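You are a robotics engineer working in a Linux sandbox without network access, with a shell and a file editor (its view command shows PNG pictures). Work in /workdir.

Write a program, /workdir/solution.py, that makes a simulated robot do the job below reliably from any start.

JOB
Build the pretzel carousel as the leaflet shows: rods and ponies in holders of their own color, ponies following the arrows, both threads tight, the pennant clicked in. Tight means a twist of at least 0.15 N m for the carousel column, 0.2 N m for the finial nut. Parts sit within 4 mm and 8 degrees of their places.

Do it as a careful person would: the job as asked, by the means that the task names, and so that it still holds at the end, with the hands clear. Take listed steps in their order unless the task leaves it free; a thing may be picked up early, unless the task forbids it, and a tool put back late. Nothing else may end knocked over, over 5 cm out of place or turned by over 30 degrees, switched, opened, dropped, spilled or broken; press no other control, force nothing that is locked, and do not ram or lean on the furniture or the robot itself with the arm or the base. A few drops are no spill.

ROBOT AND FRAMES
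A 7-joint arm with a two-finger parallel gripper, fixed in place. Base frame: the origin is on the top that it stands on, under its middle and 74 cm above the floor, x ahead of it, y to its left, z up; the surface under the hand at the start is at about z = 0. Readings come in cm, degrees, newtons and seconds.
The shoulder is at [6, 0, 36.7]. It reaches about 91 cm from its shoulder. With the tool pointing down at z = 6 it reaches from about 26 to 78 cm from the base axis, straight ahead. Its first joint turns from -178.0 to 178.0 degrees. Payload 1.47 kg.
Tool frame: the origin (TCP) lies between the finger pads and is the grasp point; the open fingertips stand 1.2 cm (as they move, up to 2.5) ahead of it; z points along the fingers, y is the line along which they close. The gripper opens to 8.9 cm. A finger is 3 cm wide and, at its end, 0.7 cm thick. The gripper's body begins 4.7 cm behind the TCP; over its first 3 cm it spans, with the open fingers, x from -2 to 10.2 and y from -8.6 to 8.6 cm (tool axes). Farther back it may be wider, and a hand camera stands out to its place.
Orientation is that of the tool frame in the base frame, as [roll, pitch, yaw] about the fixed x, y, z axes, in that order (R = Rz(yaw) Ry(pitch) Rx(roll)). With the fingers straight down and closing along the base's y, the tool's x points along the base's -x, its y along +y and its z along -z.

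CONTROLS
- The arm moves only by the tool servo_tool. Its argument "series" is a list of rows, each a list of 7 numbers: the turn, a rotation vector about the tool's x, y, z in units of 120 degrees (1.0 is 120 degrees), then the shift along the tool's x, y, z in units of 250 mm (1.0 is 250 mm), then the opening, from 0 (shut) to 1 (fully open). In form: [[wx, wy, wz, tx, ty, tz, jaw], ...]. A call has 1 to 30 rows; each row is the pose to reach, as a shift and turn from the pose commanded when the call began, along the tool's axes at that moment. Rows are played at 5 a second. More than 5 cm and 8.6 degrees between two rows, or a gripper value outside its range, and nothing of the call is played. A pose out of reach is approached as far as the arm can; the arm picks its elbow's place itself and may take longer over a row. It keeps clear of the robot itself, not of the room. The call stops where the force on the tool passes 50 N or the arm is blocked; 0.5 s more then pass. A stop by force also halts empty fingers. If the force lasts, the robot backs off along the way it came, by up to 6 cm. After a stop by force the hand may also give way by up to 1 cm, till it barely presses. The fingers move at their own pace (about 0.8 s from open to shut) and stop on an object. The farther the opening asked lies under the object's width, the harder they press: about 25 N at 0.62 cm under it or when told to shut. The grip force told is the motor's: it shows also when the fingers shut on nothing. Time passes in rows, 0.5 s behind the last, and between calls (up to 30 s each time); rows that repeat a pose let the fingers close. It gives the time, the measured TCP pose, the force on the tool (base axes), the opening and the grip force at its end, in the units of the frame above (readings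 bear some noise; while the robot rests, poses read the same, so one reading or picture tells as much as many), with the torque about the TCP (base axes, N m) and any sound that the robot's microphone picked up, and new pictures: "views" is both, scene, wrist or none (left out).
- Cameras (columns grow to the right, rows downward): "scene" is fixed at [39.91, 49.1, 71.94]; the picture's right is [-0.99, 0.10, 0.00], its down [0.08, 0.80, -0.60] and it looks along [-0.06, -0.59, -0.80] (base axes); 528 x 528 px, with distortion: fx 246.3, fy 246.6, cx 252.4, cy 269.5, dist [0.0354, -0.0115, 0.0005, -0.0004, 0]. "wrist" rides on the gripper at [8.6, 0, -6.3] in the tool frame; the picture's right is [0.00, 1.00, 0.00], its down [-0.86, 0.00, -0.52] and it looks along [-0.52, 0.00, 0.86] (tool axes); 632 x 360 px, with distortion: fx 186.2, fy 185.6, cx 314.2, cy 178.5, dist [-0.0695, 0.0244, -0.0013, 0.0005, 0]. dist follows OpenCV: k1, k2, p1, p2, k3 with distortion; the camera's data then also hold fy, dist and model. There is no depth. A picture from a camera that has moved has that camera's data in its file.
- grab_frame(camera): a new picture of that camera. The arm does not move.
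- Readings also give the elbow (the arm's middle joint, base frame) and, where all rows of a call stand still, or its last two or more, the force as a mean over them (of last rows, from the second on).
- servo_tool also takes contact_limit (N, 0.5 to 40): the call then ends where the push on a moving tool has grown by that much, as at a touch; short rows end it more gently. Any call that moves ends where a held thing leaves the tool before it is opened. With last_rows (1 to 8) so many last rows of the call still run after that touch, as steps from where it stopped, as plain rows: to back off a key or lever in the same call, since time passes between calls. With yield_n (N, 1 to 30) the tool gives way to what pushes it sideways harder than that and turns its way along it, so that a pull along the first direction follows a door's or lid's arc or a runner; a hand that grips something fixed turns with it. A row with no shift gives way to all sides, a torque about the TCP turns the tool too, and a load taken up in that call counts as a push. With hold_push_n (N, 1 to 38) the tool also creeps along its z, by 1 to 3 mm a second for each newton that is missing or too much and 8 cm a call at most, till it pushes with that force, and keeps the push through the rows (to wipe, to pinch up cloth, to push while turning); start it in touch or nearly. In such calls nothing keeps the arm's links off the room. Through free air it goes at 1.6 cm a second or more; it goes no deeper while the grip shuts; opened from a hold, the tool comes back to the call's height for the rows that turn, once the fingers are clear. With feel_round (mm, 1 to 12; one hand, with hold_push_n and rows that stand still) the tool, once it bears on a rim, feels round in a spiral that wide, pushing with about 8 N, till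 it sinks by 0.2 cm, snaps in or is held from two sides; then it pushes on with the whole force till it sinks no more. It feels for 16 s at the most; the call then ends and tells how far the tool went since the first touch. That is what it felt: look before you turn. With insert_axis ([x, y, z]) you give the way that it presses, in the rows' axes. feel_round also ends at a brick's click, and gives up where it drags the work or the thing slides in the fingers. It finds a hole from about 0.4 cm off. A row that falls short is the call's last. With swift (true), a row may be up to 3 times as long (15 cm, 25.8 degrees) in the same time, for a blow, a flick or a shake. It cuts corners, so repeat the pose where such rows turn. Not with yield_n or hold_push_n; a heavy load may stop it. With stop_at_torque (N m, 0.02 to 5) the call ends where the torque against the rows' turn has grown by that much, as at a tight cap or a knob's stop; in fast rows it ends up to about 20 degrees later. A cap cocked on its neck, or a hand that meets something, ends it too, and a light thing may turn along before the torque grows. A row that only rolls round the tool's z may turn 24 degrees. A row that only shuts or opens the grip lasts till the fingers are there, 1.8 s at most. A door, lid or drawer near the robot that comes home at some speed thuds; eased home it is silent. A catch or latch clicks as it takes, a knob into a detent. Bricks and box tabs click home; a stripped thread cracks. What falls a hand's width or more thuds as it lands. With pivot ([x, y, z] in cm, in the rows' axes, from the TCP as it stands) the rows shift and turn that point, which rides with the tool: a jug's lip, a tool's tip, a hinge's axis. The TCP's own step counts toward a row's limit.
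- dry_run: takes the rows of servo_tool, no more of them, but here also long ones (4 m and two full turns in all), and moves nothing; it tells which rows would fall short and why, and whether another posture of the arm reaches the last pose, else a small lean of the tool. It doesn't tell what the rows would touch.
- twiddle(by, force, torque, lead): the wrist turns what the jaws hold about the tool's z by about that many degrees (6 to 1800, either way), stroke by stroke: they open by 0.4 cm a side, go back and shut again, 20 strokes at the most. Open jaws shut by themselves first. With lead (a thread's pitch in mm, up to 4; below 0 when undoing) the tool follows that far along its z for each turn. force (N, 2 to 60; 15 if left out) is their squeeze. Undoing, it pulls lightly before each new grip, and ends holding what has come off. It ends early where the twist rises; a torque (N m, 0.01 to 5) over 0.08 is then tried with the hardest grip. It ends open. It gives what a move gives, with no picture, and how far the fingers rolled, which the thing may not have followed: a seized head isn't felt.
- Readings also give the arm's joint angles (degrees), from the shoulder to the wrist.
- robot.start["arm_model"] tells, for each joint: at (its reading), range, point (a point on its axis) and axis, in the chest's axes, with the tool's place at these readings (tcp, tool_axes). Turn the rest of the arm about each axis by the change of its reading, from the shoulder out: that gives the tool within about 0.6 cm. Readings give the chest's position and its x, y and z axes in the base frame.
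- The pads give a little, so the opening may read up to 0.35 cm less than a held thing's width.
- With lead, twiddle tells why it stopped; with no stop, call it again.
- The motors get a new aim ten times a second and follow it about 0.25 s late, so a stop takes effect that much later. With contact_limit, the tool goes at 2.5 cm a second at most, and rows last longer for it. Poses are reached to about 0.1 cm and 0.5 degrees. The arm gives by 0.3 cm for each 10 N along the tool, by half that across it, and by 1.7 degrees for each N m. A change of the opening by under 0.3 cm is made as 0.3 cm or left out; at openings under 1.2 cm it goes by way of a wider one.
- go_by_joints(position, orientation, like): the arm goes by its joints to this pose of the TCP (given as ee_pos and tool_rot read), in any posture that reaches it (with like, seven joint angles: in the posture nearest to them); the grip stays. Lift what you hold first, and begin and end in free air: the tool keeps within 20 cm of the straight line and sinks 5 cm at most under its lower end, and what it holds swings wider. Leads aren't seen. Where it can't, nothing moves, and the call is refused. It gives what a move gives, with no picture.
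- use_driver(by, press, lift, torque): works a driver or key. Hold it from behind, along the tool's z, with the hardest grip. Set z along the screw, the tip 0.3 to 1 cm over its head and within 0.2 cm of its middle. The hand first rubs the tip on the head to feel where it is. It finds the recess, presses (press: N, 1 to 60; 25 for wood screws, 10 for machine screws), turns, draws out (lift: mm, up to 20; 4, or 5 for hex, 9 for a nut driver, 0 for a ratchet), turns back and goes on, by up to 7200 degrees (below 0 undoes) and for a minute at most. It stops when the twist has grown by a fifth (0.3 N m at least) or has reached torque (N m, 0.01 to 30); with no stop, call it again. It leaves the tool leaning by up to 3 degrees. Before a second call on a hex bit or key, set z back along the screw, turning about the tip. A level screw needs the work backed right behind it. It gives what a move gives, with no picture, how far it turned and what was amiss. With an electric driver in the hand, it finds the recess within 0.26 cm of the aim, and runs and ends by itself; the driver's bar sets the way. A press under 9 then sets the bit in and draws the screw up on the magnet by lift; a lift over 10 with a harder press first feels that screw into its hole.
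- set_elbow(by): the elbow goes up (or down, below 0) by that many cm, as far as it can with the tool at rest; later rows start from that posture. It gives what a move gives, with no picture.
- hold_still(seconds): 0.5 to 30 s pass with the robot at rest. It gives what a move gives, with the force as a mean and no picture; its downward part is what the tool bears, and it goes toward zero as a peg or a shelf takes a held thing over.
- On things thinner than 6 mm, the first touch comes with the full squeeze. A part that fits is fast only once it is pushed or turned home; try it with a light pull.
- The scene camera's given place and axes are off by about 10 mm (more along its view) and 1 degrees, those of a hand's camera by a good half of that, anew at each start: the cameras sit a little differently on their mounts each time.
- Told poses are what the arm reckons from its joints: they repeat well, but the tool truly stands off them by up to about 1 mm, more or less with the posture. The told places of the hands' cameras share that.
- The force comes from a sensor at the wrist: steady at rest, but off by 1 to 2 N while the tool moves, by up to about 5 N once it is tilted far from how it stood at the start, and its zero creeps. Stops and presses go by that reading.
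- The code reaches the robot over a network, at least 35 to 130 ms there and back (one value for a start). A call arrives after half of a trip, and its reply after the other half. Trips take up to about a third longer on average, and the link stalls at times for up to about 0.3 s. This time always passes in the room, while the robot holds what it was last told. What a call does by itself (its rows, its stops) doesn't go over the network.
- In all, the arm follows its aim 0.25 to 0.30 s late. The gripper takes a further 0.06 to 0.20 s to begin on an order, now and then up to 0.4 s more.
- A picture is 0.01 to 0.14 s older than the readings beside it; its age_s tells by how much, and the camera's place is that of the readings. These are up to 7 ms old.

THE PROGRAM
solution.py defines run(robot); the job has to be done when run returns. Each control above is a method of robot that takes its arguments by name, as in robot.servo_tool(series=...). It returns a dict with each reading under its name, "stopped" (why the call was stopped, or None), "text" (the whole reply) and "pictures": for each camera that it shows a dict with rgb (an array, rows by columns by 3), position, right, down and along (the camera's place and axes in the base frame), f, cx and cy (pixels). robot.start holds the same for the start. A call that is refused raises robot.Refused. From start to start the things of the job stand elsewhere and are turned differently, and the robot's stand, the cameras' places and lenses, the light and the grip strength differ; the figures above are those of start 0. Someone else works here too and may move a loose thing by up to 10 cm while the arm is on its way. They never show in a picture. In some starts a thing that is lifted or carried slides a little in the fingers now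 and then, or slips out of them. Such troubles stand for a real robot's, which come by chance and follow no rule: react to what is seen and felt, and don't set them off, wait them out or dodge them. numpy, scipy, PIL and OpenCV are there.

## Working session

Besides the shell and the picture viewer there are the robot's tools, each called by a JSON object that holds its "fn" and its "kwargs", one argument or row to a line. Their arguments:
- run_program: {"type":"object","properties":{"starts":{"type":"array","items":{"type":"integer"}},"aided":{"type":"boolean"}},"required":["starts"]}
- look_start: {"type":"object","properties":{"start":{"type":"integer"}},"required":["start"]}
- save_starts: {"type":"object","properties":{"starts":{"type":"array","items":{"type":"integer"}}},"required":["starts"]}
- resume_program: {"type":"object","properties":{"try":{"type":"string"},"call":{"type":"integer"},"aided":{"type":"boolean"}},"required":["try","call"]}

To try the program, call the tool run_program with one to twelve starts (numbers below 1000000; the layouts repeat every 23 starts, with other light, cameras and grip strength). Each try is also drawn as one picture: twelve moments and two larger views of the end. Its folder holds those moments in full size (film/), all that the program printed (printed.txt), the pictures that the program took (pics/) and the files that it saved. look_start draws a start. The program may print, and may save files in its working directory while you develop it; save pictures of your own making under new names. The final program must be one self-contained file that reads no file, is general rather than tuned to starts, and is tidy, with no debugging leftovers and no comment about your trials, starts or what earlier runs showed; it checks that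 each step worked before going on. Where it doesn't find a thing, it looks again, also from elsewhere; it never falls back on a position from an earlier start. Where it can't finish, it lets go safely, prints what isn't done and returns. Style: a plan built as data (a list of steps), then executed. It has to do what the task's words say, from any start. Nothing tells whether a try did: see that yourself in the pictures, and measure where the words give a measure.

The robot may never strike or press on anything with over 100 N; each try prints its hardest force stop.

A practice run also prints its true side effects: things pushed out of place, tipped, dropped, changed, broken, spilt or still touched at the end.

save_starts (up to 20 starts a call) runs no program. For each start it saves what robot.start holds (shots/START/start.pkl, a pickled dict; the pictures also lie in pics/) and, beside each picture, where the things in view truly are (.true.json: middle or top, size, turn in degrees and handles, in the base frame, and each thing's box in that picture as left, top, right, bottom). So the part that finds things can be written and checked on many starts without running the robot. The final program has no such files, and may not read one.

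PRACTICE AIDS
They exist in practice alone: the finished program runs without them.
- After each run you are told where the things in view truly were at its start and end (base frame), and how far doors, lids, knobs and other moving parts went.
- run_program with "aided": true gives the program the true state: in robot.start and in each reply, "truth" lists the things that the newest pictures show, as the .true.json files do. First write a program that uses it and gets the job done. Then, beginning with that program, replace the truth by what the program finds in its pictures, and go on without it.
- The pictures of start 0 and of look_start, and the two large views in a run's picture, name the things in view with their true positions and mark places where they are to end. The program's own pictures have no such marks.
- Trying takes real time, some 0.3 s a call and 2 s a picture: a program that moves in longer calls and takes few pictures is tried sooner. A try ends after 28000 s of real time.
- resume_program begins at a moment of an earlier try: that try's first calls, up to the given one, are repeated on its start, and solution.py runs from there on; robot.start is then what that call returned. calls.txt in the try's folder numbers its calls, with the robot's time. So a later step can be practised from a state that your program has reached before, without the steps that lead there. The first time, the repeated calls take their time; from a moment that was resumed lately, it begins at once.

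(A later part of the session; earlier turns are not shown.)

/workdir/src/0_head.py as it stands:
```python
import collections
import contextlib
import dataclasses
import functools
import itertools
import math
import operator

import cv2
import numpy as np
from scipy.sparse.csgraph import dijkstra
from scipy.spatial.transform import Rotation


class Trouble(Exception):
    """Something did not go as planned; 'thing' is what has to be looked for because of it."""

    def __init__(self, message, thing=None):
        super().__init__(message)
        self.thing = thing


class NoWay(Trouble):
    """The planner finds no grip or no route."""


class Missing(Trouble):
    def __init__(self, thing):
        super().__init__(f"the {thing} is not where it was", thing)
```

View /workdir/v/a.png

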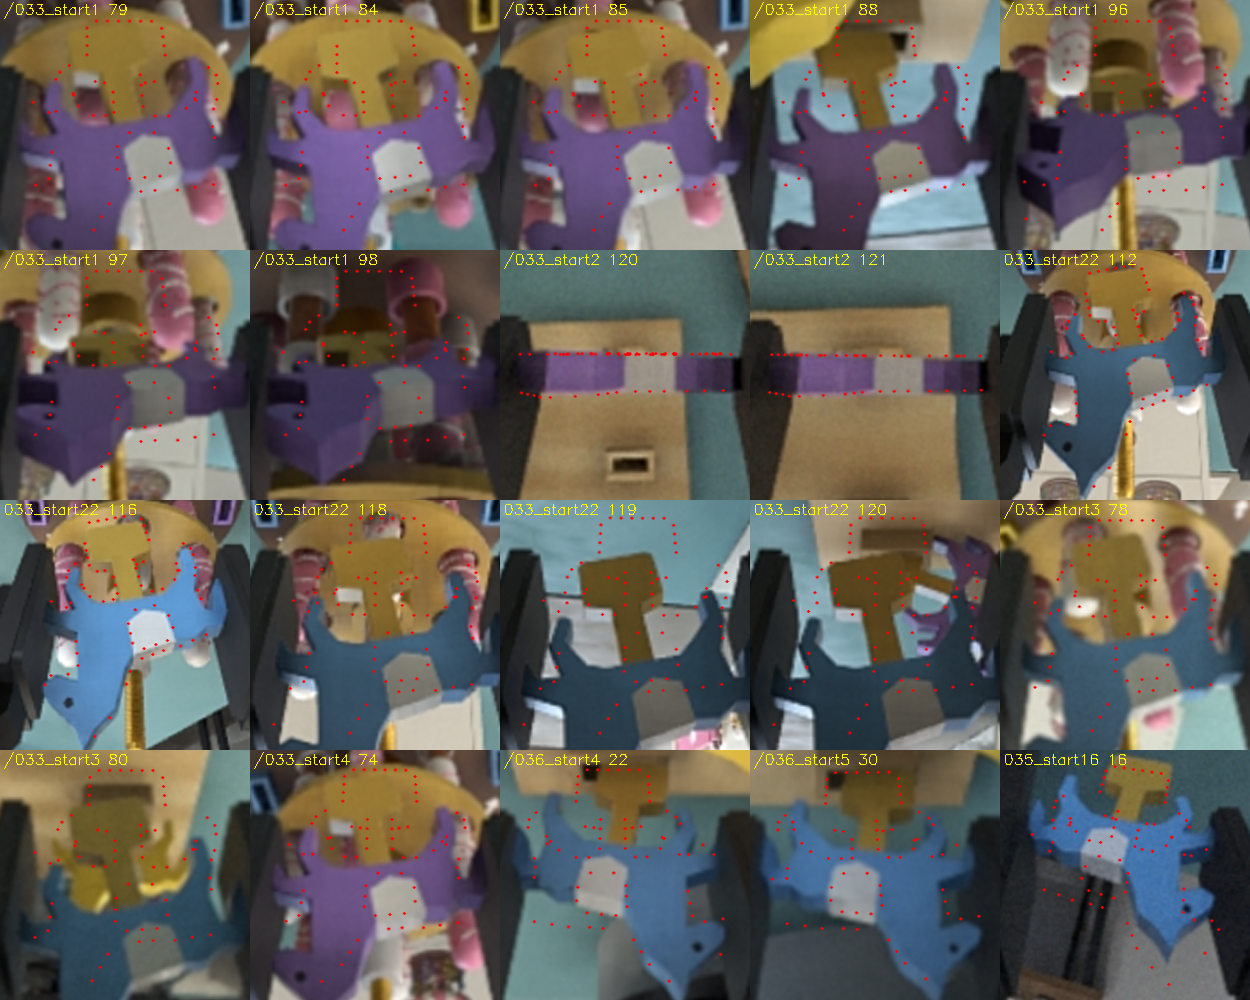

